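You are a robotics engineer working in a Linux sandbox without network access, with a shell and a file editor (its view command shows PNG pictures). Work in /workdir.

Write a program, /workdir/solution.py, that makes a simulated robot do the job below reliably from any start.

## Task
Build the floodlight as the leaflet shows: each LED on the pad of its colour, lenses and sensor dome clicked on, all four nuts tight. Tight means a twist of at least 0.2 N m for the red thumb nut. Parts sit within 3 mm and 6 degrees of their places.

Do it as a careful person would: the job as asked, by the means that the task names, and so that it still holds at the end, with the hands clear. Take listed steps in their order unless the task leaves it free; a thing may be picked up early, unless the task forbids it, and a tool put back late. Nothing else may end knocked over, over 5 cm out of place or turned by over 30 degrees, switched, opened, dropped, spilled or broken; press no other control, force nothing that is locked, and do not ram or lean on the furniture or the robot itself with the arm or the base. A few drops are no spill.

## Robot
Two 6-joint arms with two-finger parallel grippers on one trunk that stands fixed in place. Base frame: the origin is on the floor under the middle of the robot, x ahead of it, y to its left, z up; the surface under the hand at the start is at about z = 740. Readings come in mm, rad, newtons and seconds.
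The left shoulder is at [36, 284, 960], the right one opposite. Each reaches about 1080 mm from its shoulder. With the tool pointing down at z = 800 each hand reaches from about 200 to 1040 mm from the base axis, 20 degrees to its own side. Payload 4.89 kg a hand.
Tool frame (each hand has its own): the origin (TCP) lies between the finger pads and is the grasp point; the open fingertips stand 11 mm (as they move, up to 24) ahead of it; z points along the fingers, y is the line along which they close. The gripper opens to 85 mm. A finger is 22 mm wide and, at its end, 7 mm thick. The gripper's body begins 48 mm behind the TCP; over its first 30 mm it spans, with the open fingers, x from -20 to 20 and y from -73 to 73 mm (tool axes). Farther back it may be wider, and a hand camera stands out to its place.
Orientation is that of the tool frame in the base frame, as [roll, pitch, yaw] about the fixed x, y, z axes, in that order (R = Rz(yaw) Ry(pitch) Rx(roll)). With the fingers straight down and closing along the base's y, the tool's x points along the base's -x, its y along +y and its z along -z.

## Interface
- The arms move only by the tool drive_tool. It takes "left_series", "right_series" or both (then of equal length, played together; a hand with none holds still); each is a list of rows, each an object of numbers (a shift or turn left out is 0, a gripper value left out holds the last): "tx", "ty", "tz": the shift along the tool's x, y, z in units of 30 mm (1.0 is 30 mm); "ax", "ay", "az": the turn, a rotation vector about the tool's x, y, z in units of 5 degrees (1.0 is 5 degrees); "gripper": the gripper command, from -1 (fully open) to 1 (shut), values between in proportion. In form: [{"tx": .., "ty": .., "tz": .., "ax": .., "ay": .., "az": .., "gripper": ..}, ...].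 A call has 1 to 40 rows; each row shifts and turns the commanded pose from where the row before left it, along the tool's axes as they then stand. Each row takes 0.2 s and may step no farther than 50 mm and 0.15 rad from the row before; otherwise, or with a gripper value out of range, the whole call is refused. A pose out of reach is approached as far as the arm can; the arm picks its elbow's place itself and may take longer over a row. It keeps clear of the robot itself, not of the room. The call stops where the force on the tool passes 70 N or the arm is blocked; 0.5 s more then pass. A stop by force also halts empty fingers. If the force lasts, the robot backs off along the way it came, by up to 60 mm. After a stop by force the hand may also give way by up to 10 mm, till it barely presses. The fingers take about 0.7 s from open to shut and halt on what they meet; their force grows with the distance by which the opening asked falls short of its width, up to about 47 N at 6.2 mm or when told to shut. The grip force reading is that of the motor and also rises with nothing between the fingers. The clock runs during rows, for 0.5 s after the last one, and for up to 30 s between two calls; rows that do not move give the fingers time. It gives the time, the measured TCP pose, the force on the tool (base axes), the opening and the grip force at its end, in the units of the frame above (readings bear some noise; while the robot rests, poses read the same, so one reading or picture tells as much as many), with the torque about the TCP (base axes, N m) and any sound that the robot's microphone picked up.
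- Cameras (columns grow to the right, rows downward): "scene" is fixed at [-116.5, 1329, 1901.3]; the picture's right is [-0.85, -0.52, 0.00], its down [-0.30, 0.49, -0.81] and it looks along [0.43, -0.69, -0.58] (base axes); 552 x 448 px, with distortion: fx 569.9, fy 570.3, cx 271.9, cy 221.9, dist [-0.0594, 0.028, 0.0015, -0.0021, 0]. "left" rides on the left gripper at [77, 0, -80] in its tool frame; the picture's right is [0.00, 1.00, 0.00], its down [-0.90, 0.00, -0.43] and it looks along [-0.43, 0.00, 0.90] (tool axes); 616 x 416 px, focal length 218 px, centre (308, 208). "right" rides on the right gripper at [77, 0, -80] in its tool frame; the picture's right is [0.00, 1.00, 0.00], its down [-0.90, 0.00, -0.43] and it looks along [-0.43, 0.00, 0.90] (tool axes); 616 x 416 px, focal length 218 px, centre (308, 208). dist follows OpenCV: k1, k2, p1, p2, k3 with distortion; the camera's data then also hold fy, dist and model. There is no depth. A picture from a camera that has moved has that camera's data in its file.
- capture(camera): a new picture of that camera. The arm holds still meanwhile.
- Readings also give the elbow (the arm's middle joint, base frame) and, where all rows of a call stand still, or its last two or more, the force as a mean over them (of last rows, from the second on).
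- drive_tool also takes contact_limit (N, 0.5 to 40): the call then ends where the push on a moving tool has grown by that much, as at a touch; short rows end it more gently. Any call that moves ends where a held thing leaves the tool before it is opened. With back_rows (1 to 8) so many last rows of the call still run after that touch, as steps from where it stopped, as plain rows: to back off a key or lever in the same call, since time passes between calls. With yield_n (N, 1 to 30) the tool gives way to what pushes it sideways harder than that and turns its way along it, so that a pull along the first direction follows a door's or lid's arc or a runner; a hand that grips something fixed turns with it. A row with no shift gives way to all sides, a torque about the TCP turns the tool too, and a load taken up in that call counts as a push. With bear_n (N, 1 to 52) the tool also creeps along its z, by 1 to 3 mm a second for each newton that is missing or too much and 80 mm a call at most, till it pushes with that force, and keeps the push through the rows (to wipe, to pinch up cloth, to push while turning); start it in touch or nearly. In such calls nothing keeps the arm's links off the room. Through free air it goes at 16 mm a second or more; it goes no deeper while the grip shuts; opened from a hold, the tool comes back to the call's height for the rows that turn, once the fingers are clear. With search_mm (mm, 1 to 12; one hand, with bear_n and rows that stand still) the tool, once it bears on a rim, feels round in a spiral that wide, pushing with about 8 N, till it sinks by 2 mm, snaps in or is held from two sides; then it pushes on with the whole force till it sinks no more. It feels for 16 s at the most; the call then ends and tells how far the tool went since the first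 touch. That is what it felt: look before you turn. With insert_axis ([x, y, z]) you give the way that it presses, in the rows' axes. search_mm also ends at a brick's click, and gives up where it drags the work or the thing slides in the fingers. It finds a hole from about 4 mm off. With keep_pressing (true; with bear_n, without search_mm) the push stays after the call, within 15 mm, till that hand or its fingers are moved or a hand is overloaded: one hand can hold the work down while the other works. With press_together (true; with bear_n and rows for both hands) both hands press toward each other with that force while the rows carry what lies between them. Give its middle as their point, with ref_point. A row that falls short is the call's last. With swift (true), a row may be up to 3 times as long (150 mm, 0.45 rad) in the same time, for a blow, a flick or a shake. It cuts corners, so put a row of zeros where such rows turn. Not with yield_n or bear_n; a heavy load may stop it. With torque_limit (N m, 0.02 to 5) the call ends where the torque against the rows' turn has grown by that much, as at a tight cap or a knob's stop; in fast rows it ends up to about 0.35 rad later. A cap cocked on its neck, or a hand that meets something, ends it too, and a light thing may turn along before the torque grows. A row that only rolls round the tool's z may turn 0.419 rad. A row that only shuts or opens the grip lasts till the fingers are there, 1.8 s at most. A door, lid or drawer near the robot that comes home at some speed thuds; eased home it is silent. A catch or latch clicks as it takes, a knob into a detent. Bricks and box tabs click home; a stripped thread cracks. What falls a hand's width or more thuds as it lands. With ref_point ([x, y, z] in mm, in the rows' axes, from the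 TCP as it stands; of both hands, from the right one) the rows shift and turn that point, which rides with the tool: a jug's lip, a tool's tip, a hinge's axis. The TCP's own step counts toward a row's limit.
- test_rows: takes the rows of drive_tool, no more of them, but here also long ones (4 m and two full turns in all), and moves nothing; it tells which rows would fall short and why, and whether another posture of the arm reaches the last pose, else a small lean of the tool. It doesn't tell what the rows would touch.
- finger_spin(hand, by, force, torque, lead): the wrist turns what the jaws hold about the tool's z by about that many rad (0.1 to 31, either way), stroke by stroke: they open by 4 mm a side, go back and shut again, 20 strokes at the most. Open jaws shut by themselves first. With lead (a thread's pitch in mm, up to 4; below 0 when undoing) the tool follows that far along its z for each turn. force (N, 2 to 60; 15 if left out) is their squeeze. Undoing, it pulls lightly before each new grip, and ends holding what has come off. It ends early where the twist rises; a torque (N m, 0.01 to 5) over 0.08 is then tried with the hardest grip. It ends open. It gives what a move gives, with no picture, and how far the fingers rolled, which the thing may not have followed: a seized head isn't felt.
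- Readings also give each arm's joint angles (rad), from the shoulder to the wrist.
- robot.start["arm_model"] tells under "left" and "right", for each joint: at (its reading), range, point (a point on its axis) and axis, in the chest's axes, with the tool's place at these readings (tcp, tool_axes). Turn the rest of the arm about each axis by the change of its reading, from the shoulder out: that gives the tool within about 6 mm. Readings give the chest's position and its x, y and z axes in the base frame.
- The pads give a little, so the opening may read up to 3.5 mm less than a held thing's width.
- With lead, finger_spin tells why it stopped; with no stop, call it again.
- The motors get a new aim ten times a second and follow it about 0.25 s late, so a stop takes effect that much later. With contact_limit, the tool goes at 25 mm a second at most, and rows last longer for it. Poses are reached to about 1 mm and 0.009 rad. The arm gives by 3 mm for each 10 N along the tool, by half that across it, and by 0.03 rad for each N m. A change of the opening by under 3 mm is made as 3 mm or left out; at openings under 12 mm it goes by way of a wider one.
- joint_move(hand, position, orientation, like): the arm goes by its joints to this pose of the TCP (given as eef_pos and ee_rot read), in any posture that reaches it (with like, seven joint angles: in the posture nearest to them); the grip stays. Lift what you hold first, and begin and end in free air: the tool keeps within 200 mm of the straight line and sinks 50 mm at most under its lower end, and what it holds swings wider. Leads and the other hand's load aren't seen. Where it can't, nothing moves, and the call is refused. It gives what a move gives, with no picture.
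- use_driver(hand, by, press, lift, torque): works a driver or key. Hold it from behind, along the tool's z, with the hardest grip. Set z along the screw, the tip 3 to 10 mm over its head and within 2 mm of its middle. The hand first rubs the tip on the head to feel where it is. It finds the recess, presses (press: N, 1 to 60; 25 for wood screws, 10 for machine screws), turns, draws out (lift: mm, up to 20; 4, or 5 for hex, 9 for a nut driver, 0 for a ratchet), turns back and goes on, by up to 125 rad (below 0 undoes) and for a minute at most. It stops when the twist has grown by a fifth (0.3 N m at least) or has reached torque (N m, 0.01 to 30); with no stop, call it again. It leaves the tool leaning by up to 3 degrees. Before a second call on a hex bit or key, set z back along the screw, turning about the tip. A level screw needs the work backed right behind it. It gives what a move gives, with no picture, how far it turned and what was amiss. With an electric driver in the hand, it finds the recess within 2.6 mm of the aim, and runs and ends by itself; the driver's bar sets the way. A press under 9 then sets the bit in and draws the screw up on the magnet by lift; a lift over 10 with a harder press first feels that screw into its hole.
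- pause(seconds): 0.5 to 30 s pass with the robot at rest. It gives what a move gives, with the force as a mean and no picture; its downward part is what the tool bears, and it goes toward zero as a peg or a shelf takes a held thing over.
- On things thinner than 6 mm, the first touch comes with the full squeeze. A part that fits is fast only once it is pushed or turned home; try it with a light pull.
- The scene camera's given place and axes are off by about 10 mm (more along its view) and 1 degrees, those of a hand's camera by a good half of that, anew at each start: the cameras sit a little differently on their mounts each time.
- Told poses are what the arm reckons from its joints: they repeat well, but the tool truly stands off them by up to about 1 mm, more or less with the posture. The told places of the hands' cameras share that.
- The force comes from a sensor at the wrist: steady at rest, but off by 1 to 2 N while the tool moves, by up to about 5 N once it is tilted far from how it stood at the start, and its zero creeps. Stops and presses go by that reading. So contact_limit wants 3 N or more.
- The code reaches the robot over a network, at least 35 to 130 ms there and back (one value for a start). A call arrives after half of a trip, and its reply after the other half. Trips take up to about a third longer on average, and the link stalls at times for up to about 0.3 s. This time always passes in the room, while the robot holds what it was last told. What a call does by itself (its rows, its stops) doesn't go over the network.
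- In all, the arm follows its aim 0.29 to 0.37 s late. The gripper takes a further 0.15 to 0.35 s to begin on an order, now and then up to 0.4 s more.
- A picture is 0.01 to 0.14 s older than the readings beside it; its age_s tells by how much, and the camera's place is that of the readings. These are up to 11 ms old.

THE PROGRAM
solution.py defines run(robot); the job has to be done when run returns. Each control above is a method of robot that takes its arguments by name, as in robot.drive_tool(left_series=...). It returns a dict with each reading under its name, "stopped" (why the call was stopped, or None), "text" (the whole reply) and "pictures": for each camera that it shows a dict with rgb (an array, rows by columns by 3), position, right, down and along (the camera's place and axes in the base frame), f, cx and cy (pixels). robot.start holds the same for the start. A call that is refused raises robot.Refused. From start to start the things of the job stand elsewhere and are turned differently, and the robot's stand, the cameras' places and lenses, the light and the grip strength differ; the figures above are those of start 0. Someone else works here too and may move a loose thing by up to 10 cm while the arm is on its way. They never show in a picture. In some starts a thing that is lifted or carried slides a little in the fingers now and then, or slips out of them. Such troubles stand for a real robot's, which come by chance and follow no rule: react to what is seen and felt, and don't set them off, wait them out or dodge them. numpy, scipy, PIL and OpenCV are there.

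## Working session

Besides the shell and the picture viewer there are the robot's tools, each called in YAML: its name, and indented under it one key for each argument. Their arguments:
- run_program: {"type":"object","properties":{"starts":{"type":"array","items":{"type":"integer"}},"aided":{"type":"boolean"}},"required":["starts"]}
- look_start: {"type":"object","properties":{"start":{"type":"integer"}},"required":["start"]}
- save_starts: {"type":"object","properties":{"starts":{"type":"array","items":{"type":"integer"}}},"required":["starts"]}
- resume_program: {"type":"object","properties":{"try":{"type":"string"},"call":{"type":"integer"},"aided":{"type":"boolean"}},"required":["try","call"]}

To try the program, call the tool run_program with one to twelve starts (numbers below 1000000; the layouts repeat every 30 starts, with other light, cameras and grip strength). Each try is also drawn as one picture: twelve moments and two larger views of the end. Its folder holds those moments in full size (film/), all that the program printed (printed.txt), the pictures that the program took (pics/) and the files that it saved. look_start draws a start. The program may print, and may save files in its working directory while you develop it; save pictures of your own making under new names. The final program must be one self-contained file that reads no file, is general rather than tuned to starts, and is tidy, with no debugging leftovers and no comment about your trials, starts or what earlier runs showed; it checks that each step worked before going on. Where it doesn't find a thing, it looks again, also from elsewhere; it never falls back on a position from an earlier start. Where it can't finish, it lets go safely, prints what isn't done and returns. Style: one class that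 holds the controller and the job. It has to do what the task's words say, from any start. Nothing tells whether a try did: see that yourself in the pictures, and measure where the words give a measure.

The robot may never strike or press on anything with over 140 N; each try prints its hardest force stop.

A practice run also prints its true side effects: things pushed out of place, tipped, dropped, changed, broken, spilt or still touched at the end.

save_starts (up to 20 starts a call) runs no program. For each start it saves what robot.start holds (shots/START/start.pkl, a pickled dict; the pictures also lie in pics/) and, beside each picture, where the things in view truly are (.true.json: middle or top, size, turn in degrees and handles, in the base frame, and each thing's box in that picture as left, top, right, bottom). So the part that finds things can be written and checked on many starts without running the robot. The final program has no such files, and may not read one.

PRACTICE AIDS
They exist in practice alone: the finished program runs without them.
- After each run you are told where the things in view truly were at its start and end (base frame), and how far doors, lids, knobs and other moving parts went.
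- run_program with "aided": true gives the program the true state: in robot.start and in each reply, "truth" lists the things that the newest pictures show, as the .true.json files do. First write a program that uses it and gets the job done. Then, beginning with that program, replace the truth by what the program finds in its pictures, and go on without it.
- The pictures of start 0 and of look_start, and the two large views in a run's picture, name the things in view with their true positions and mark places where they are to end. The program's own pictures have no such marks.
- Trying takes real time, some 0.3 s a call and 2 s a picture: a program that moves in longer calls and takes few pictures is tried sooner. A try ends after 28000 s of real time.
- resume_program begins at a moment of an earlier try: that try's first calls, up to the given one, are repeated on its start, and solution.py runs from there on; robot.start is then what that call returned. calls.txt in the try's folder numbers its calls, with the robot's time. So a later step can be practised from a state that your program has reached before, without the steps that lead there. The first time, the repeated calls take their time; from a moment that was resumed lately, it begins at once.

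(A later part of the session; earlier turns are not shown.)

```bash
cd /workdir/dev && cat p1.py
```

```text
"""Builds the floodlight of the leaflet with two arms and their hand cameras.

Lengths are in mm, angles in rad. A part's place is the middle of its underside.
A pose of the tool is (x, y, z, yaw, lean); the line along which the fingers close stays level.
"""
from types import SimpleNamespace as Record

import cv2
import numpy as np
from scipy.ndimage import maximum_filter1d, uniform_filter1d
from scipy.optimize import least_squares
from scipy.spatial.transform import Rotation

SIDE = {"left": 1.0, "right": -1.0}
UP = np.array([0.0, 0.0, 1.0])
CORNERS = np.array([(-1.0, -1.0), (1.0, -1.0), (1.0, 1.0), (-1.0, 1.0)])
QUARTER = np.pi / 2

# The base, with heights over the table.
PLATE_HALF, PLATE_TOP, LIP_INSIDE = 85.0, 30.0, 76.5
PAD_PITCH, PAD_HALF = 36.0, 16.0
STUD_PITCH, STUD_TOP, THREAD_TOP, THREAD_PITCH = 68.0, 92.0, 86.3, 1.0
LEAFLET_WIDTH, LEAFLET_DEPTH, LEAFLET_SLOPE = 420.0, 150.0, np.tan(np.radians(60))


# ---------------------------------------------------------------- geometry

def turn(vector):
    return Rotation.from_rotvec(vector).as_matrix()


def about_z(angle):
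    return turn(np.multiply.outer(angle, UP))


def wrap(angle, period=2 * np.pi):
    return (angle + period / 2) % period - period / 2


def unit(vectors):
    return vectors / np.linalg.norm(vectors, axis=-1, keepdims=True)


def tool_axes(yaw, lean):
    """Fingers down; a positive lean swings them away from the camera's side."""
    return about_z(yaw) @ turn(np.multiply.outer(lean, [0.0, -1.0, 0.0])) @ np.diag([-1.0, 1.0, -1.0])


def tip_length(opening):
    """How far the fingertips stand ahead of the TCP."""
    return np.sqrt(53.7 ** 2 - (opening / 2 - 7.0) ** 2) - 29.4


def ring(radius, *heights, middle=(0.0, 0.0)):
    angles = np.arange(48) * np.pi / 24
    circle = middle + radius * np.c_[np.cos(angles), np.sin(angles)]
    return np.array([(x, y, z) for z in heights for x, y in circle])


def square(half, *heights):
    return np.array([(x, y, z) for z in heights for x, y in CORNERS * half])


def box(xs, ys, zs):
    return np.array([(x, y, z) for x in xs for y in ys for z in zs], float)


def placed(points, thing):
    """Points of a thing's own frame in the robot's frame."""
    return thing.place + points @ about_z(thing.yaw).T


# ---------------------------------------------------------------- the parts

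def led(colour):
    tint, other = ("bluer", "redder") if colour == "cool" else ("redder", "bluer")
    return Record(count=2, half=18.0, square=True, height=12.0, width=36.0, tips=5.5, probe=14.0,
                  level=12.0, zones=[(colour, 13, 17.5), ("not " + colour, 28, 32)],
                  edges=[(square(18.3, 7, 12), colour)], seated=[(square(18, 11), tint), (ring(12, 11), other)])


WINDOWS = CORNERS * PAD_PITCH
DOME = np.r_[ring(15, 0, 14), ring(13.8, 18), ring(11.3, 21.7), ring(8, 24)]

# half, square, height: the outline. width, tips: what the fingers hold and how high their tips are.
# probe: the opening with which the fingertips feel the top. zones: what lies how far from the middle
# as seen from above at the level. edges: convex bodies, each with the shade that is stronger inside.
KINDS = {
    "shell": Record(count=1, half=84.0, square=True, height=46.0, width=3.0, tips=28.0, probe=0.0,
                    level=46.0, zones=[("dark", 81, 84), ("not dark", 0, 45), ("not dark", 104, 110)],
                    edges=[(square(84, 0, 46), "dark"), (square(81, 0), "light")]),
    "front": Record(count=1, half=86.0, square=True, height=17.0, width=20.0, tips=5.0, probe=0.0,
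                    level=3.0, zones=[("dark", 62, 84), ("not dark", 22, 50), ("not dark", 90, 96)],
                    edges=[(square(86, 0, 3), "dark")] + [(ring(22, 3, middle=m), "light") for m in WINDOWS]),
    "cool": led("cool"),
    "warm": led("warm"),
    "nut": Record(count=4, half=13.0, square=False, height=14.0, width=26.0, tips=3.5, probe=10.0,
                  level=11.0, zones=[("red", 4, 11), ("not red", 19, 24)],
                  edges=[(ring(12.1, 5, 14), "red"), (ring(3.2, 14), "dark")]),
    "lens": Record(count=4, half=25.0, square=False, height=11.0, width=50.0, tips=4.0, probe=38.0,
                   level=11.0, zones=[("dark", 20, 24), ("not dark", 0, 14), ("not dark", 30, 34)],
                   edges=[(ring(24.8, 3, 11), "dark")]),
    "reflector": Record(count=4, half=25.0, square=False, height=32.0, width=50.0, tips=22.0, probe=38.0,
                        level=32.0, zones=[("grey", 12, 23), ("not dark", 12, 23), ("not grey", 31, 36)],
                        edges=[(ring(25, 25, 32), "light"), (ring(22.5, 32), "dark")]),
    "dome": Record(count=1, half=15.0, square=False, height=24.0, width=30.0, tips=4.0, probe=0.0,
                   level=16.0, zones=[("white", 0, 11), ("not grey", 21, 26)],
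                   edges=[(DOME, "light")]),
}


# seat: the height of a fitted part. rest: how much higher it is when it is first set down.
# entry: how much higher it has to be to move sideways.
SEATS = {
    "cool": Record(seat=30.0, rest=0.0, entry=8.0),
    "warm": Record(seat=30.0, rest=0.0, entry=8.0),
    "reflector": Record(seat=35.0, rest=0.0, entry=11.0),
    "lens": Record(seat=64.0, rest=1.5, entry=7.0),
    "shell": Record(seat=30.0, rest=2.2, entry=12.0),
    "front": Record(seat=76.0, rest=0.5, entry=21.0),
    "nut": Record(seat=79.7, rest=6.6, entry=16.0),
    "dome": Record(seat=80.5, rest=1.0, entry=16.0),
}
CLICKING, LARGE = ("lens", "dome"), ("shell", "front")


def moved(edges, middle, height=0.0):
    return [(body + [*middle, height], name) for body, name in edges]


def seated_edges(name):
    """The edges of a part as it looks on the base."""
    return getattr(KINDS[name], "seated", KINDS[name].edges)


def fitted_edges(name):
    return moved(seated_edges(name), (0, 0), SEATS[name].seat)


def leaflet_steps(pads):
    """The steps of the leaflet, each a list of slots; 'under' is what an empty slot looks like."""
    def slots(names, middles, unders):
        return [Record(kind=name, middle=np.array(middle), under=under, done=False)
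                for name, middle, under in zip(names, middles, unders)]

    stacks, studs = CORNERS * PAD_PITCH, CORNERS * STUD_PITCH
    stud = [(ring(3, 80, STUD_TOP - 0.5), "light")]
    return [slots(pads, stacks, [[(square(PAD_HALF, PLATE_TOP), colour)] for colour in pads]),
            slots(["reflector"] * 4, stacks, [fitted_edges(colour) for colour in pads]),
            slots(["lens"] * 4, stacks, [fitted_edges("reflector")] * 4),
            slots(["shell"], [(0, 0)], [sum((moved(fitted_edges("lens"), m) for m in stacks), [])]),
            slots(["front"], [(0, 0)], [sum((moved(stud, m) for m in studs), [])]),
            slots(["nut"] * 4, studs, [stud] * 4),
            slots(["dome"], [(0, 0)], [[(ring(9.8, 90.5, 92.7), "light")]])]


def bodies(part):
    """Convex pieces that make up a part."""
    kind = KINDS[part.kind]
    if part.kind == "shell":
        return [box((-84, 84), (81, 84), (0, kind.height)) @ about_z(k * QUARTER) for k in range(4)]
    if part.kind == "front":
        return [square(kind.half, 0, 3), ring(10, 3, kind.height)]
    return [(square if kind.square else ring)(kind.half, 0, kind.height)]


def base_bodies():
    return [square(PLATE_HALF, 0, PLATE_TOP + 5)] + [ring(3, PLATE_TOP, STUD_TOP, middle=m)
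                                                     for m in CORNERS * STUD_PITCH]


def leaflet_body(leaflet, table):
    foot = box([leaflet.x], leaflet.ys, [table])
    return np.r_[foot, foot + [LEAFLET_DEPTH, 0, 0], foot + [LEAFLET_DEPTH, 0, LEAFLET_DEPTH * LEAFLET_SLOPE]]


# ---------------------------------------------------------------- pictures

def gripper_bodies(opening):
    """Convex pieces of the gripper that its camera sees, in tool axes."""
    tip, half = tip_length(opening), opening / 2
    pieces = [box((-20, 20), (-30, 30), (-46, -80))]
    for s in (-1, 1):
        pieces.append(box((-11, 11), (s * half, s * (half + 7.5)), (tip, tip - 38)))
        pieces.append(box((-8, 8), (s * half, s * (half + 14)), (tip - 6, tip - 38)))
        pieces.append(np.r_[box((-17, 17), (s * (half - 1), s * (half + 27)), (tip - 37, tip - 48)),
                            box((-20, 20), (s * 5, s * 78), (-62, -80))])
    return pieces


def make_view(picture, hand, tcp, axes, opening):
    """A hand camera's picture, its colours divided by the table's."""
    told = np.array([picture["right"], picture["down"], picture["along"]], float).T
    rgb = picture["rgb"].astype(np.float32)
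    r, g, b = rgb[:240:2, ::2].reshape(-1, 3).T
    beige = (r > 0.93 * g) & (r < 1.45 * g) & (b < 0.93 * g) & (b > 0.6 * g) & (g > 50)
    table = np.median(np.c_[r, g, b][beige] if beige.sum() > 500 else rgb.reshape(-1, 3), axis=0)
    return Record(colour=(rgb / table).astype(np.float32), told_axes=Rotation.from_matrix(told).as_matrix(),
                  told_place=np.array(picture["position"], float), focal=picture["f"],
                  centre=np.array([picture["cx"] - 0.5, picture["cy"] - 0.5]),
                  hand=hand, tcp=tcp, tool=axes, opening=opening)


def camera_pose(view, mount):
    """True axes and place of a camera, given the error of its mount."""
    return view.told_axes @ turn(mount[3:]), view.told_place + view.told_axes @ mount[:3]


def project(view, points):
    local = (points - view.place) @ view.axes
    return local[..., :2] / np.maximum(local[..., 2:], 1.0) * view.focal + view.centre


def paint_out(view, points, grow=2):
    """Marks the pixels behind a convex body as useless."""
    hull = cv2.convexHull(np.round(project(view, points)).astype(np.int32))
    cv2.fillConvexPoly(view.clear, hull, 0)
    cv2.polylines(view.clear, [hull], True, 0, 2 * grow + 1)


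def register(view, mount, grow=2):
    """Gives a view its true camera pose and the mask of what the gripper hides."""
    view.axes, view.place = camera_pose(view, mount)
    view.clear = np.ones(view.colour.shape[:2], np.uint8)
    for piece in gripper_bodies(view.opening):
        paint_out(view, view.tcp + piece @ view.tool.T, grow)
    return view


def flatten(view, xs, ys, height):
    """The view laid on a level plane, and where that is valid."""
    grid = np.stack([*np.meshgrid(xs, ys, indexing="ij"), np.full((len(xs), len(ys)), height)], -1)
    u, v = np.moveaxis(project(view, grid).astype(np.float32), -1, 0)
    colour = cv2.remap(view.colour, u, v, cv2.INTER_LINEAR, borderMode=cv2.BORDER_REPLICATE)
    return colour, cv2.remap(view.clear, u, v, cv2.INTER_NEAREST) > 0


def shade(colour, name):
    """How strongly each pixel has the named shade."""
    r, g, b = np.moveaxis(colour, -1, 0)
    if name in ("light", "dark"):
        return np.log(b + 0.3) * (0.5 if name == "light" else -0.5)
    if name in ("bluer", "redder"):
        return (b - r) * (0.35 if name == "bluer" else -0.35)
    return {"cool": b - r, "warm": r - b, "red": r - g}[name] / (r + g + b + 0.3)


def has(colour, name):
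    """Which pixels belong to the named class."""
    if name.startswith("not "):
        return ~has(colour, name[4:])
    r, g, b = np.moveaxis(colour, -1, 0)
    cool = shade(colour, "cool")
    return {"cool": lambda: cool > 0.2,
            "warm": lambda: (cool < -0.17) & (g > 0.45 * r),
            "red": lambda: (g < 0.45 * r) & (r > 0.3),
            "dark": lambda: (np.maximum(r, b) < 0.6) & (g > 0.6 * r),
            "grey": lambda: (cool > 0.028) & (cool < 0.2),
            "white": lambda: (cool > 0.028) & (cool < 0.2) & (b > 1.0),
            "table": lambda: (np.abs(cool) < 0.028) & (g > 0.5)}[name]()


# ---------------------------------------------------------------- calibration on the base's pads

def pad_middles(base):
    return placed(np.c_[CORNERS * PAD_PITCH, np.full(4, PLATE_TOP)], base)


def find_pads(view, middle, span):
    """The best square of two warm and two cool pads near a place on the table."""
    step = 2.0
    xs, ys = (np.arange(c - span - 70, c + span + 70, step) for c in middle[:2])
    colour, valid = flatten(view, xs, ys, middle[2] + PLATE_TOP)
    tint = cv2.blur(shade(colour, "warm") * valid, (15, 15))
    best = Record(score=0.0)
    for yaw in np.radians(np.arange(-45, 45, 5)):
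        shifts = np.round(CORNERS * PAD_PITCH @ about_z(yaw)[:2, :2].T / step).astype(int)
        pads = np.sort([np.roll(tint, -shift, (0, 1)) for shift in shifts], axis=0)
        score = np.minimum(-pads[1], pads[2])
        i, j = np.unravel_index(score.argmax(), score.shape)
        if score[i, j] > best.score:
            best = Record(score=score[i, j], place=np.array([xs[i], ys[j], middle[2]]), yaw=yaw)
    return best if best.score > 0.15 else None


def sight_pads(view, base):
    """(index, pixel, warm) for each pad that a view shows whole."""
    step, sightings = 0.5, []
    offsets = np.arange(-40, 40.1, step)
    for index, (x, y, z) in enumerate(pad_middles(base)):
        colour, valid = flatten(view, x + offsets, y + offsets, z)
        tint = colour[..., 0] - colour[..., 2]
        inner, outer = np.median(tint[70:91, 70:91]), np.median(tint)
        _, labels, stats, middles = cv2.connectedComponentsWithStats(
            ((tint - (inner + outer) / 2) * np.sign(inner - outer) > 0).astype(np.uint8))
        blob = labels[80, 80]
        whole = valid[cv2.dilate((labels == blob).astype(np.uint8), np.ones((7, 7))) > 0].all()
        if blob and whole and abs(np.sqrt(stats[blob, 4]) * step - 2 * PAD_HALF) < 2.5:
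            dy, dx = offsets[0] + middles[blob] * step
            sightings.append((index, project(view, np.array([x + dx, y + dy, z])), inner > outer))
    return sightings


def calibrate(views, base, table=None):
    """Error of a camera's mount and the base's pose, from its pads as seen from several sides."""
    def misses(v):
        pads = pad_middles(Record(place=v[6:9], yaw=v[9]))
        out = [v[:3] / 60, v[3:6] * 10, [0.0 if table is None else (v[8] - table) * 5]]
        for view, sightings in zip(views, seen):
            view.axes, view.place = camera_pose(view, v[:6])
            out += [project(view, pads[index]) - pixel for index, pixel, _ in sightings]
        return np.concatenate(out)

    values = np.r_[np.zeros(6), base.place, base.yaw]
    seen = []
    for view in views:
        guess = find_pads(register(view, values[:6], 12), base.place, 50)
        if guess:
            guess.yaw = base.yaw
        seen.append(sight_pads(view, guess) if guess else [])
    for _ in range(3):
        fit = least_squares(misses, values, loss="soft_l1", f_scale=0.3, x_scale="jac")
        values = fit.x
        base = Record(place=values[6:9], yaw=values[9], mount=values[:6])
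        seen = [sight_pads(register(view, base.mount), base) for view in views]
    votes = [sum(1 if warm else -1 for i, _, warm in sum(seen, []) if i == index) for index in range(4)]
    base.pads = ["warm" if vote > 0 else "cool" for vote in votes]
    sound = sum(len(s) >= 2 for s in seen) >= 5 and np.percentile(np.abs(fit.fun), 90) < 0.6
    return base if sound and base.pads.count("warm") == 2 else None
```

```bash
cd /workdir/dev && cat p2.py p3.py
```

```text
# ---------------------------------------------------------------- fitting outlines

SOUND_MATCH = 0.4


def smooth_shade(view, name):
    return cv2.GaussianBlur(shade(view.colour, name), (0, 0), 0.6)


def outlines(views, edges, thing):
    """Points along the outlines that each view should show of a thing, with their normals there."""
    traces = []
    for view in views:
        for body, name in edges:
            pixels = project(view, placed(body, thing))
            order = cv2.convexHull(pixels.astype(np.float32), returnPoints=False)[:, 0]
            order = np.r_[order, order[0]]
            steps = np.diff(pixels[order], axis=0)
            run = np.r_[0, np.cumsum(np.linalg.norm(steps, axis=1))]
            stops = np.linspace(0, run[-1], int(np.clip(run[-1] / 2, 12, 120)) + 2)[1:-1]
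            points = np.array([np.interp(stops, run, column) for column in body[order].T]).T
            normals = unit(steps[np.searchsorted(run, stops) - 1])[:, ::-1] * [1, -1]
            traces.append(Record(view=view, points=points, normals=normals, name=name,
                                 picture=smooth_shade(view, name)))
    return traces


def contrast(trace, pixels, reach=0.8):
    """How much stronger the shade is inside the outline than outside, and where that can be seen."""
    def read(image, at, how):
        return cv2.remap(image, at.astype(np.float32), None, how)

    inside, outside = (read(trace.picture, pixels + s * trace.normals, cv2.INTER_CUBIC) for s in (-reach, reach))
    return inside - outside, read(trace.view.clear, pixels, cv2.INTER_NEAREST) > 0


def search(views, edges, guess, span, swing):
    """The best match on a grid of shifts and turns round a guess, then on finer grids round that match."""
    traces = outlines(views, edges, guess)
    radius = max(np.linalg.norm(body[:, :2], axis=1).max() for body, _ in edges)
    pixel = np.mean([np.linalg.norm(view.place - guess.place) / view.focal for view in views])
    step = max(span / 20, min(pixel, 1.0))
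    best = guess
    for _ in range(2):
        offsets = np.arange(-np.ceil(span / step), np.ceil(span / step) + 1) * step
        shifts = box(offsets, offsets, [0.0])
        turns = np.ceil(swing * radius / (1.5 * step))
        matches = []
        for yaw in best.yaw + np.arange(-turns, turns + 1) * swing / max(turns, 1):
            total = seen = 0
            for trace in traces:
                points = placed(trace.points, Record(place=best.place, yaw=yaw)) + shifts[:, None]
                strength, valid = contrast(trace, project(trace.view, points), 0.6 + 0.7 * step / pixel)
                total, seen = total + (np.tanh(strength / 0.12) * valid).sum(1), seen + valid.sum(1)
            score = total / np.maximum(seen, 0.7 * seen.max() + 1)
            matches.append(Record(score=score.max(), place=best.place + shifts[score.argmax()], yaw=yaw))
        best = max(matches, key=lambda match: match.score)
        span, swing, step = 1.5 * step, min(swing, 2 * step / radius), step / 3
    return best


def fit(views, edges, guess, span, swing=0.0):
    """The level pose near a guess, at its height, in which a thing's outlines match the views.

    The score is the share of the outlines in sight that is matched by an edge.
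    """
    def pose(v):
        return Record(place=np.array([v[0], v[1], guess.place[2]]), yaw=v[2])

    def misses(v):
        return np.concatenate([((project(t.view, placed(t.points, pose(v))) - t.found) * t.normals).sum(1) * t.weight
                               for t in traces] + [(v - start) * [0.1, 0.1, 1 if swing else 1e4]])

    coarse = search(views, edges, guess, span, swing)
    values = start = np.r_[coarse.place[:2], coarse.yaw]
    traces = outlines(views, edges, coarse)
    for width in (2.0, 1.5, 1.5):
        offsets = np.arange(-width, width + 0.01, 0.125)
        for trace in traces:
            pixels = project(trace.view, placed(trace.points, pose(values)))
            strength, valid = contrast(trace, pixels + offsets[:, None, None] * trace.normals)
            peak = strength.argmax(0)
            trace.found, trace.valid = pixels + offsets[peak, None] * trace.normals, valid.all(0)
            inner = (peak > 0) & (peak < len(offsets) - 1)
            trace.weight = np.clip(strength.max(0) / 0.06, 0, 1) * trace.valid * inner
        values = least_squares(misses, values, loss="cauchy", f_scale=0.5, x_scale="jac").x
    weight, valid = (np.concatenate([getattr(t, name) for t in traces]) for name in ("weight", "valid"))
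    matched = (weight > 0.4) & (np.abs(misses(values)[:len(weight)]) < 0.8 * weight)
    found = pose(values)
    found.score = matched.sum() / max(valid.sum(), 0.35 * len(valid))
    return found


def drift(before, after, part):
    """By how many pixels the outlines of a held part have moved between two views."""
    lags, shifts = np.arange(-12, 12.01, 0.25), []
    for trace in outlines([before], KINDS[part.kind].edges, part):
        pixels = project(before, placed(trace.points, part)) + lags[:, None, None] * trace.normals
        old, valid = contrast(trace, pixels)
        trace.picture = smooth_shade(after, trace.name)
        old, new = (np.tanh(np.abs(edge) / 0.12) * valid for edge in (old, contrast(trace, pixels)[0]))
        core = old[32:-32] - old[32:-32].mean(0)
        match = np.array([(core * new[k:k + len(core)]).sum(0) for k in range(65)])
        match = uniform_filter1d(match, match.shape[1] // 6, axis=1, mode="wrap")
        shifts += list(np.abs(lags[16 + match.argmax(0)])[valid[44:53].all(0)])
    return np.median(shifts)


def steepest(views, place, count):
    """The views that show a place from most nearly above."""
    def slant(view):
        u, v = np.round(project(view, place)).astype(int)
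        shown = 20 < u < view.clear.shape[1] - 20 and 15 < v < view.clear.shape[0] - 15 and view.clear[v, u]
        return np.linalg.norm(view.place - place) ** 2 / (view.place[2] - place[2]) + (0 if shown else 1e5)

    return sorted(views, key=slant)[:count]


# ---------------------------------------------------------------- finding things on the table

MAP_STEP = 2.0
MAP_XS, MAP_YS = np.arange(200, 1250, MAP_STEP), np.arange(-760, 760, MAP_STEP)


def mosaic(views, height):
    """All views laid on one level plane, the steepest counting most; what none shows looks like table."""
    total, weights = np.full((len(MAP_XS), len(MAP_YS), 3), 1e-5, np.float32), 1e-5
    for view in views:
        colour, valid = flatten(view, MAP_XS, MAP_YS, height)
        aside = np.add.outer((MAP_XS - view.place[0]) ** 2, (MAP_YS - view.place[1]) ** 2)
        weight = (valid / (1 + aside / (view.place[2] - height) ** 2) ** 6).astype(np.float32)[..., None]
        total, weights = total + colour * weight, weights + weight
    return total / weights, weights[..., 0] > 2e-4


def on_table(room, margin):
    return np.outer((MAP_XS > room.xs[0] + margin) & (MAP_XS < room.xs[1] - margin),
                    (MAP_YS > room.ys[0] + margin) & (MAP_YS < room.ys[1] - margin))


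def find_room(views, table):
    """The table's bounds and the foot of the leaflet that stands on it."""
    colour, seen = mosaic(views, table + 3)
    colour = cv2.blur(colour, (3, 3))
    bare = cv2.morphologyEx((has(colour, "table") & seen).astype(np.uint8), cv2.MORPH_OPEN, np.ones((9, 9)))
    xs, ys = MAP_XS[bare.sum(1) * MAP_STEP > 250], MAP_YS[bare.sum(0) * MAP_STEP > 250]
    if len(xs) < 100 or len(ys) < 100:
        return None
    room = Record(table=table, xs=(xs[0], xs[-1]), ys=(ys[0], ys[-1]))
    paper = (has(colour, "white") & on_table(room, 20)).astype(np.uint8)
    _, labels, stats, _ = cv2.connectedComponentsWithStats(cv2.morphologyEx(paper, cv2.MORPH_OPEN, np.ones((3, 3))))
    wide = [k for k in range(1, len(stats)) if stats[k, cv2.CC_STAT_WIDTH] * MAP_STEP > 300]
    if not wide:
        return None
    rows, columns = np.nonzero(labels == max(wide, key=lambda k: stats[k, cv2.CC_STAT_AREA]))
    foot = np.nonzero(np.bincount(rows) * MAP_STEP > 120)[0][0]
    ys = MAP_YS[columns[(rows >= foot) & (rows < foot + 45)]]
    room.leaflet = Record(x=MAP_XS[foot], ys=(min(ys.min(), ys.max() - LEAFLET_WIDTH),
                                              max(ys.max(), ys.min() + LEAFLET_WIDTH)))
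    return room


def candidates(name, colour, room):
    """Places on a mosaic that look like a kind of part, the best first."""
    kind = KINDS[name]
    large = name in LARGE
    cells = np.ceil(kind.zones[-1][2] * (1.42 if large else 1) / MAP_STEP)
    offsets = np.arange(-cells, cells + 1) * MAP_STEP
    grid = np.stack(np.meshgrid(offsets, offsets, indexing="ij"), -1)
    yaws = np.radians(np.arange(0, 90, 4.5)) if large else [0.0]
    classes = [has(colour, zone[0]).astype(np.float32) for zone in kind.zones]
    scores = []
    for yaw in yaws:
        distance = np.linalg.norm(grid @ about_z(yaw)[:2, :2], np.inf if large else 2, axis=-1)
        masks = [((distance >= inner) & (distance <= outer)).astype(np.float32) for _, inner, outer in kind.zones]
        scores.append(np.prod([cv2.filter2D(c, -1, m / m.sum()) for c, m in zip(classes, masks)], axis=0))
    score = np.max(scores, axis=0) * on_table(room, 12)
    for _ in range(kind.count + 4):
        i, j = np.unravel_index(score.argmax(), score.shape)
        if score[i, j] < (0.35 if large else 0.5):
            return
        yield Record(place=np.array([MAP_XS[i], MAP_YS[j], room.table]), score=score[i, j],
                     yaw=yaws[np.argmax([s[i, j] for s in scores])])
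        cv2.circle(score, (int(j), int(i)), int(1.7 * kind.half / MAP_STEP), 0, -1)


def find_parts(views, room, base, wanted):
    """The loose parts on the table, at most as many of each kind as wanted."""
    def hide(pieces):
        for view in views:
            for piece in pieces:
                paint_out(view, piece)

    hide([placed(body, base) for body in base_bodies()] + [leaflet_body(room.leaflet, room.table)])
    parts = []
    for name, kind in KINDS.items():
        if not wanted[name]:
            continue
        found = []
        for guess in candidates(name, mosaic(views, room.table + kind.level)[0], room):
            best = steepest(views, guess.place + UP * kind.level, 3)
            swing = 0.0 if not kind.square else 0.15 if name in LARGE else QUARTER / 2
            part = fit(best, kind.edges, guess, 32 if name == "shell" else 10, swing)
            if part.score + guess.score > 1.1:
                part.kind = name
                found.append(part)
                hide([placed(body, part) for body in bodies(part)])
            if len(found) == wanted[name]:
                break
        parts += found
    return parts
```

```bash
cd /workdir/dev && cat p4.py p5.py
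```

```text
# ---------------------------------------------------------------- reach and clearance

ARM_SPAN, WRIST_TURN, CROSSING = 811.0, 2.7, 175.0
LEANS = (0.0, 0.15, -0.15, 0.3, -0.3, 0.45, -0.45, 0.6, -0.6, 0.8, -0.8)
HOVER = 20.0


def posture(hand, poses):
    """How the arm stands at tool poses: its heading, by how much it overreaches, and its wrist's joints."""
    side = SIDE[hand]
    shoulder = np.array([60.0, 420.0 * side, 960.0])
    axes = tool_axes(poses[..., 3], poses[..., 4])
    last = poses[..., :3] - 242 * axes[..., 2]
    dx, dy, _ = np.moveaxis(last - shoulder, -1, 0)
    heading = np.arctan2(dy, dx) + side * np.arcsin(134 / np.maximum(np.hypot(dx, dy), 135))
    ahead, across = about_z(heading)[..., 0], about_z(heading)[..., 1]
    first = last - 100 * unit(np.cross(axes[..., 2], across))
    span = np.hypot(((first - shoulder) * ahead).sum(-1), first[..., 2] - shoulder[2])
    return Record(axes=axes, heading=heading, ahead=ahead, excess=span - ARM_SPAN,
                  joints=np.stack([last, first, first + side * 127 * across], -2))


def unwound(hand, poses):
    """The poses with their yaws taken within half a turn of the arm's heading."""
    poses = np.array(poses, float)
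    heading = posture(hand, poses).heading
    poses[..., 3] = heading + wrap(poses[..., 3] - heading)
    return poses


def raised(poses, height):
    return poses + np.array([0, 0, height, 0, 0])


def extent(name):
    return KINDS[name].half * (np.sqrt(2) if KINDS[name].square else 1.0)


def discs(hand, poses, opening, load=None):
    """Level discs (x, y, z, radius) that bound the hand, the wrist and the load from below."""
    tip, half = tip_length(opening), opening / 2
    balls = [(82, 0, -100, 22), (-42, 0, -102, 20), (0, 0, -140, 40), (0, 0, -185, 50)]
    for s in (-1, 1):
        balls += [(x, s * (half + 3.5), tip - 4, 4) for x in (-7.5, 0, 7.5)]
        balls += [(0, s * (half + 7), tip - 14, 8), (0, s * (half + 7), tip - 28, 10),
                  (0, s * (half + 11), tip - 52, 16), (0, s * 56, -56, 22)]
    balls = np.array(balls, float)
    arm = posture(hand, poses)
    middles = np.concatenate([poses[..., None, :3] + balls[:, :3] @ np.swapaxes(arm.axes, -1, -2), arm.joints], -2)
    radii = np.r_[balls[:, 3], 62, 62, 62]
    middles[..., 2] -= radii
    if load:
        bottom = poses[..., :3] + about_z(poses[..., 3]) @ load.offset
        middles = np.concatenate([middles, bottom[..., None, :]], -2)
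        radii = np.r_[radii, extent(load.kind)]
    return np.concatenate([middles, np.broadcast_to(radii[:, None], middles.shape[:-1] + (1,))], -1)


def outline_discs(part):
    """Small discs along the outline of a part."""
    half = KINDS[part.kind].half
    points = ring(half, 0)
    if KINDS[part.kind].square:
        points *= half / np.abs(points).max(1, keepdims=True)
    return np.c_[placed(points, part), np.full(len(points), 2.0)]


def prisms(thing, pieces):
    """Upright prisms (x, y, yaw, half length, half width, corner radius, top) round a thing's pieces."""
    rows = []
    for piece in pieces:
        low, high = piece.min(0), piece.max(0)
        halves = (high - low)[:2] / 2
        radius = halves[0] if len(piece) > 8 else 0.0
        rows.append([*placed((low + high) / 2, thing)[:2], thing.yaw, *(halves - radius), radius,
                     thing.place[2] + high[2]])
    return rows


def leaflet_prisms(room):
    """The leaflet as a flight of stairs."""
    stairs = [box((x, LEAFLET_DEPTH), room.leaflet.ys, (0, (x + 10) * LEAFLET_SLOPE))
              for x in np.arange(0, LEAFLET_DEPTH, 10)]
    return prisms(Record(place=np.array([room.leaflet.x, 0, room.table]), yaw=0.0), stairs)


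def block(xs, ys, top):
    return prisms(Record(place=np.zeros(3), yaw=0.0), [box(xs, ys, (0, top))])


def gaps(rounds, obstacles):
    """For each disc and prism: the gap seen from above, and how far the prism's top is over the disc."""
    x, y, yaw, length, width, radius, top = np.array(obstacles).T
    dx, dy = rounds[..., 0, None] - x, rounds[..., 1, None] - y
    u = np.abs(dx * np.cos(yaw) + dy * np.sin(yaw)) - length
    v = np.abs(dy * np.cos(yaw) - dx * np.sin(yaw)) - width
    aside = np.hypot(np.maximum(u, 0), np.maximum(v, 0)) + np.minimum(np.maximum(u, v), 0)
    return aside - radius - rounds[..., 3, None], top - rounds[..., 2, None]


def clearance(rounds, obstacles):
    """The least gap between discs and the prisms that reach up to them."""
    aside, over = gaps(rounds, obstacles)
    return np.where(over > 0, aside, 1e3).min((-1, -2))


def within_reach(hand, poses, opening, load, wall):
    """The poses, drawn in where the arm would overreach or come nearer to the wall than at their ends."""
    poses = np.array(poses, float)
    for _ in range(2):
        arm = posture(hand, poses)
        poses[:, :3] -= 1.03 * np.maximum(arm.excess, 0)[:, None] * arm.ahead
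        rounds = discs(hand, poses, opening, load)
        edge = (rounds[..., 1] - rounds[..., 3]).min(-1)
        poses[:, 1] += np.maximum(min(wall + 5, edge[0], edge[-1]) - edge, 0)
    return poses


def spaced(corners, step):
    """Poses along straight lines between corners, near enough to each other for one row each."""
    poses = [corners[0]]
    for start, goal in zip(corners, corners[1:]):
        rows = max(np.linalg.norm((goal - start)[:3]) / step, np.linalg.norm((goal - start)[3:]) / 0.13, 1)
        poses += list(np.linspace(start, goal, int(np.ceil(rows)) + 1)[1:])
    return np.array(poses)


def route(hand, start, goal, opening, load, hurdles, wall):
    """Poses that lead straight up, over the hurdles (as low as is safe with a load) and straight down."""
    ends = np.array([start, goal])
    if load:
        ends[:, 2] = ends[:, 2].min()
    line = within_reach(hand, spaced(ends, 35), opening, load, wall)
    aside, over = gaps(discs(hand, line, opening, load), hurdles)
    line[:, 2] = maximum_filter1d(line[:, 2] + np.where(aside < 14, over + 10, 0).max((-1, -2)).clip(0), 3)
    up, down = raised(start, max(line[0, 2] - start[2], 0)), raised(goal, max(line[-1, 2] - goal[2], 0))
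    path = spaced([start, up, up, *line[1:-1], down, down, goal], 38)
    return spaced([start, *within_reach(hand, path, opening, load, wall)[1:]], 42)[1:]


def tool_poses(hand, load, places, yaws):
    """Poses of the tool that bring a held part to these places and yaws."""
    places, yaws = np.broadcast_arrays(places, np.asarray(yaws)[..., None] - load.yaw)
    tcps = places - about_z(yaws[..., 0]) @ load.offset
    return unwound(hand, np.concatenate([tcps, yaws[..., :1], np.full_like(yaws[..., :1], load.lean)], -1))


def merits(hand, poses, lift, opening, obstacles, table):
    """How good the poses are to come down to from a height; minus infinity where they won't do."""
    arm, rounds = posture(hand, poses), discs(hand, poses, opening)
    gap = clearance(rounds, obstacles)
    excess = np.maximum(arm.excess, posture(hand, raised(poses, lift)).excess)
    twist = np.abs(poses[..., 3] - arm.heading)
    sound = ((gap > 1.5) & (excess < 0) & (twist < WRIST_TURN) & (SIDE[hand] * poses[..., 1] > -CROSSING)
             & (rounds[..., :4, 2].min(-1) > table + 10))
    merit = np.minimum(gap, 12) - 12 * np.abs(poses[..., 4]) - 0.8 * twist - 0.15 * (excess + 25).clip(0)
    return np.where(sound, merit, -np.inf)


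def flat_sided(name):
    return KINDS[name].square and name != "front"


def hold(part, pose, wall):
    """How a part lies in a hand that has closed on it at this pose; a round part takes the hand's yaw."""
    yaw = part.yaw - pose[3] if KINDS[part.kind].square else 0.0
    squared = -wrap(yaw, QUARTER) if flat_sided(part.kind) else 0.0
    offset = about_z(squared - pose[3]) @ (part.place - pose[:3])
    offset[1] = -wall
    return Record(kind=part.kind, offset=offset, yaw=yaw + squared, lean=pose[4])


def grasp_pose(hand, part, yaw, lean, wall):
    """Where the tool is to close on a part; 'wall' is how far off its middle, along the closing line."""
    kind = KINDS[part.kind]
    tips = max(kind.tips, 1.5 + 11 * abs(np.sin(lean)))
    axes = tool_axes(yaw, lean)
    tcp = part.place + UP * (tips + 4) + wall * axes[:, 1] - (tip_length(kind.width) - 4) * axes[:, 2]
    return unwound(hand, [*tcp, yaw, lean])


def grasps(hand, part, leans, obstacles, table):
    """The ways in which a hand can take a part, the best first."""
    kind = KINDS[part.kind]
    yaws = part.yaw + QUARTER * np.arange(4) if flat_sided(part.kind) else np.radians(np.arange(0, 360, 10))
    ways = [(yaw, lean, wall) for yaw in yaws for lean in leans
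            for wall in ((-82.5, 82.5) if part.kind == "shell" else (0.0,))]
    poses = np.array([grasp_pose(hand, part, *way) for way in ways])
    lift = kind.height - kind.tips + HOVER
    found = []
    for slack, cost in ((14, 0), (7, 5)):
        merit = merits(hand, poses, lift, kind.width + slack, obstacles, table) - cost
        found += [Record(hand=hand, part=part, pose=pose, wall=way[2], lift=lift, opening=kind.width + slack, merit=m)
                  for pose, way, m in zip(poses, ways, merit) if np.isfinite(m)]
    return sorted(found, key=lambda grasp: -grasp.merit)


# ---------------------------------------------------------------- the controller and the job

TABLE_ABOUT = 740.0
SURVEY = [(480, 330, 0.0), (480, 110, 0.0), (600, -10, 0.0), (720, 110, 0.0), (800, 250, 0.15), (720, 330, 0.0)]
SURVEY_SHIFTS = [(0, 0), (45, 40), (-50, -40), (-45, 45), (40, -45)]
ROUND_THE_BASE = [(0, 0, 150, 0.0, 0.0), (0, 0, 150, 1.75, 0.0), (-20, 40, 240, 0.87, 0.0),
                  (-20, -40, 240, -0.87, 0.0), (0, 0, 150, -1.75, 0.0), (-70, 0, 150, 0.0, 0.6)]
OVER_STUDS, LOOK_HEIGHT = STUD_TOP + 8, 145.0
SLIDE_PIXELS = 1.3
NUT_TORQUE = 0.3
TRIES = 6


class Builder:
    """Drives the arms and builds the floodlight. A step that goes wrong raises RuntimeError."""

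    def __init__(self, robot):
        self.robot, self.reading = robot, robot.start
        self.aim = {hand: self.frame(hand) for hand in SIDE}
        self.mount = {hand: np.zeros(6) for hand in SIDE}
        self.table = TABLE_ABOUT
        self.room = self.base = self.load = self.busy = None
        self.steps, self.loose = [], []
        self.clicks = self.surveys = 0

    # ------------------------------------------------------------ readings

    def frame(self, hand):
        return Record(place=np.array(self.reading[hand + "_eef_pos"], float),
                      axes=Rotation.from_euler("xyz", self.reading[hand + "_ee_rot"]).as_matrix())

    def pose(self, hand):
        frame = self.frame(hand)
        yaw = np.arctan2(-frame.axes[0, 1], frame.axes[1, 1])
        return unwound(hand, [*frame.place, yaw, np.arcsin(frame.axes[:, 2] @ about_z(yaw)[:, 0])])

    def opening(self, hand):
        return self.reading[hand + "_grip_width"]

    def push(self, hand):
        return self.reading[hand + "_force"][2]

    def note(self, reply):
        self.reading = reply
        self.clicks += "snap" in str(reply.get("heard"))

    def look(self, hand):
        frame = self.frame(hand)
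        picture = self.robot.capture(camera=hand)["pictures"][hand]
        return register(make_view(picture, hand, frame.place, frame.axes, self.opening(hand)), self.mount[hand])

    # ------------------------------------------------------------ motion

    def drive(self, hand, rows, **options):
        self.note(self.robot.drive_tool(**{hand + "_series": rows}, **options))

    def track(self, hand, aim, stopped):
        """Reckons the commanded pose, from which the next rows start, out of the aim and the reading."""
        frame = self.frame(hand)
        shift, swing = frame.place - aim.place, Rotation.from_matrix(aim.axes.T @ frame.axes).as_rotvec()
        self.aim[hand] = Record(place=frame.place if stopped or np.abs(shift).max() > 3 else aim.place + 0.6 * shift,
                                axes=frame.axes if np.abs(swing).max() > 0.02 else aim.axes @ turn(0.15 * swing))

    def follow(self, hand, poses, **options):
        """Drives the tool through poses, a row for each. Tells whether it got to the end."""
        aim, rows = self.aim[hand], []
        for pose in poses:
            goal = Record(place=pose[:3], axes=tool_axes(*pose[3:]))
            shift = (goal.place - aim.place) @ aim.axes / 30
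            swing = Rotation.from_matrix(aim.axes.T @ goal.axes).as_rotvec(degrees=True) / 5
            rows.append(dict(zip(("tx", "ty", "tz", "ax", "ay", "az"), map(float, [*shift, *swing]))))
            aim = goal
        for first in range(0, len(rows), 40):
            self.drive(hand, rows[first:first + 40], **options)
            if self.reading["stopped"]:
                break
        self.track(hand, aim, self.reading["stopped"])
        self.check_load(hand)
        return not self.reading["stopped"] and np.linalg.norm(self.frame(hand).place - aim.place) < 6

    def check_load(self, hand):
        if self.load and self.opening(hand) < max(KINDS[self.load.kind].width - 4.5, 1.2):
            name, self.load = self.load.kind, None
            raise RuntimeError(f"the {name} part has left the fingers")

    def grip(self, hand, opening):
        self.drive(hand, [{"gripper": float(np.clip(1 - 2 * opening / 85, -1, 1))}])

    def hurdles(self):
        """What a travelling hand stays over: any loose part wherever it may lie, the base and the leaflet."""
        tallest = max([KINDS[slot.kind].height for slot in self.open_slots()], default=0.0)
        things = block((0, 2000), (-2000, 2000), self.table + tallest)
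        if self.base:
            things += prisms(self.base, [square(PLATE_HALF + 3, 0, STUD_TOP + 14)])
        return things + (leaflet_prisms(self.room) if self.room else [])

    def travel(self, hand, goal, opening=None):
        """Takes a hand through free air to a pose, once the other hand is out of the way."""
        if self.busy not in (None, hand):
            self.park(self.busy)
        self.busy = hand
        if opening is not None and abs(opening - self.opening(hand)) > 1.5:
            self.grip(hand, opening)
        path = route(hand, self.pose(hand), unwound(hand, goal), self.opening(hand), self.load, self.hurdles(),
                     self.room.ys[0] if self.room else -np.inf)
        if not self.follow(hand, path):
            raise RuntimeError(f"the {hand} arm did not get to its goal: {self.reading['stopped']}")

    def rise(self, hand):
        """Lifts a hand straight up until it is over all that stands near."""
        pose = self.pose(hand)
        aside, over = gaps(discs(hand, pose, 85, self.load), self.hurdles())
        height = np.where(aside < 14, over + 10, 0).max()
        if height > 1:
            self.travel(hand, raised(pose, height))

    def park(self, hand):
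        self.travel(hand, [430, 360 * SIDE[hand], self.table + 310, 0, 0])
        self.busy = None

    def lower(self, hand, pose, step=5.0):
        """Goes to a pose slowly, stopping at a touch. Tells whether it got there."""
        return self.follow(hand, spaced([self.pose(hand), pose], step)[1:], contact_limit=4)

    def settle(self, hand, pose):
        """Gets to a pose exactly; the hop upward takes the servos out of their dead band."""
        for _ in range(4):
            miss = self.pose(hand) - pose
            if np.linalg.norm(miss[:2]) < 0.4 and abs(miss[2]) < 1.5 and np.abs(miss[3:]).max() < 0.006:
                return
            self.follow(hand, [raised(pose, 3), pose])

    def ease(self, hand, idle):
        """Takes the push off the tool without leaving what it rests on."""
        for _ in range(3):
            push = self.push(hand) - idle
            if push > 4:
                self.drive(hand, [{"tz": float(-0.3 * (push - 2) / 30)}])
        self.track(hand, self.aim[hand], True)

    def feel(self, hand, pose, height):
        """Comes down on a pose from a height. Gives how far over it the tool met something, and the idle force."""
        if not self.lower(hand, raised(pose, height)):
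            return self.pose(hand)[2] - pose[2], self.push(hand) - 8
        self.settle(hand, raised(pose, height))
        idle = self.push(hand)
        self.lower(hand, raised(pose, -4), 1.5)
        return self.pose(hand)[2] - pose[2], idle

    def press(self, hand, forces):
        """Pushes down harder and harder till something clicks or the tool sinks on without a click."""
        clicks, start = self.clicks, self.pose(hand)[2]
        for force in forces:
            self.drive(hand, [{}] * 4, bear_n=force)
            if self.clicks > clicks or self.pose(hand)[2] < start - 3:
                return

    # ------------------------------------------------------------ getting to know the table

    def open_slots(self):
        return [slot for step in self.steps for slot in step if not slot.done]

    def scan(self, hand):
        """Views of a hand's half of the table, from other places each time."""
        dx, dy = SURVEY_SHIFTS[self.surveys % len(SURVEY_SHIFTS)]
        views = []
        for x, y, lean in SURVEY:
            self.travel(hand, [x + dx, (y + dy) * SIDE[hand], self.table + 270, 0, lean], 85)
            views.append(self.look(hand))
        return views

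    def calibrate_hand(self, hand):
        """Scans with a hand and finds the error of its camera's mount on the base. Gives the views."""
        views = self.scan(hand)
        guesses = [find_pads(register(view, np.zeros(6), 12), np.array([750, 0, self.table]), 300) for view in views]
        guess = max(filter(None, guesses), key=lambda found: found.score, default=None)
        if guess is None:
            raise RuntimeError("the base is not in sight")
        middle = np.array([min(guess.place[0] + 10, 770), guess.place[1], self.table, 0, 0])
        for offset in ROUND_THE_BASE:
            self.travel(hand, middle + offset)
            views.append(self.look(hand))
        base = calibrate(views, guess, self.table)
        if base is None:
            raise RuntimeError("the views of the base do not agree")
        if self.base is None:
            self.base = base
            self.measure_table(hand)
            base = calibrate(views, base, self.table) or base
        self.base, self.mount[hand] = base, base.mount
        return [register(view, base.mount) for view in views]

    def measure_table(self, hand):
        """Takes the table's height from a touch on the base's plate, between its two near pads."""
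        spot = placed(np.array([-PAD_PITCH - 30, 0, PLATE_TOP + tip_length(0)]), self.base)
        pose = unwound(hand, [*spot, self.base.yaw - SIDE[hand] * QUARTER, 0])
        self.travel(hand, raised(pose, 25), 0)
        height, _ = self.feel(hand, pose, 8)
        self.rise(hand)
        if abs(height) < 3:
            self.table += height

    def get_bearings(self):
        for hand in SIDE:
            self.park(hand)
        views = []
        for hand in SIDE:
            views += self.attempt(self.calibrate_hand, hand)
        self.steps = leaflet_steps(self.base.pads)
        self.room = find_room(views, self.table)
        while self.room is None:
            self.surveys += 1
            if self.surveys > TRIES:
                raise RuntimeError("the table and the leaflet cannot be made out")
            self.room = find_room(views + self.scan("right") + self.scan("left"), self.table)
        self.list_parts(views)

    def on_base(self, part):
        return part.place[2] > self.table + PLATE_TOP / 2

    def list_parts(self, views):
        strays = [part for part in self.loose if self.on_base(part)]
        wanted = {name: sum(slot.kind == name for slot in self.open_slots())
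                  - sum(part.kind == name for part in strays) for name in KINDS}
        self.loose = strays + find_parts(views, self.room, self.base, wanted)

    def survey(self):
        """Looks the table over again if a part is unaccounted for."""
        if len(self.loose) < len(self.open_slots()):
            self.surveys += 1
            self.list_parts(sum((self.scan(hand) for hand in sorted(SIDE, key=lambda h: h != self.busy)), []))

    def obstacles(self, but=None):
        """All that a hand may meet when it comes down, save one part."""
        fitted = [self.seat(slot) for step in self.steps for slot in step if slot.done]
        things = prisms(self.base, base_bodies()) + leaflet_prisms(self.room)
        things += block((0, 2000), (-2000, self.room.ys[0]), 3000)
        return things + [row for part in self.loose + fitted if part is not but for row in prisms(part, bodies(part))]

    def seat(self, slot, base=None):
        """A slot's part as it is to sit."""
        base = base or self.base
        return Record(kind=slot.kind, place=placed(np.r_[slot.middle, SEATS[slot.kind].seat], base), yaw=base.yaw)

    def entry(self, hand, seat, load):
        """The best pose from which a hand can set its load on a seat, or None."""
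        poses = tool_poses(hand, load, seat.place, seat.yaw + QUARTER * np.arange(4))
        merit = merits(hand, poses, OVER_STUDS - SEATS[seat.kind].seat, KINDS[seat.kind].width + 10,
                       leaflet_prisms(self.room), self.table)
        return poses[merit.argmax()] if np.isfinite(merit.max()) else None

    def takers(self, seat):
        """The hands that reach a seat."""
        kind = KINDS[seat.kind]
        load = Record(kind=seat.kind, offset=-UP * (kind.tips + tip_length(kind.width)), yaw=0.0, lean=0.0)
        return [hand for hand in SIDE if self.entry(hand, seat, load) is not None]

    def look_over(self, hand, pose, name, opening=None):
        """A view of a seat from over the pose in which the hand sets a part on it."""
        aside = np.r_[about_z(pose[3]) @ [15, 0, LOOK_HEIGHT - SEATS[name].seat], 0, 0]
        self.travel(hand, pose + aside, opening)
        return self.look(hand)

    def sight(self, view, slot):
        """Finds the base anew by its top layer, and a slot's seat by what lies under it."""
        step = next(step for step in self.steps if any(other is slot for other in step))
        layer = sum((moved(fitted_edges(s.kind) if s.done else s.under, s.middle) for s in step), [])
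        base = fit([view], layer, self.base, 8, 0.0 if slot.kind == "dome" else 0.06)
        if base.score < SOUND_MATCH:
            raise RuntimeError("the base is not where it was")
        self.base.place[:2], self.base.yaw = base.place[:2], base.yaw
        seat = self.seat(slot)
        under = fit([view], slot.under, Record(place=np.r_[seat.place[:2], self.table], yaw=seat.yaw), 1.5)
        if under.score > SOUND_MATCH and np.linalg.norm((under.place - seat.place)[:2]) < 2.5:
            seat.place[:2] = under.place[:2]
        return seat
```

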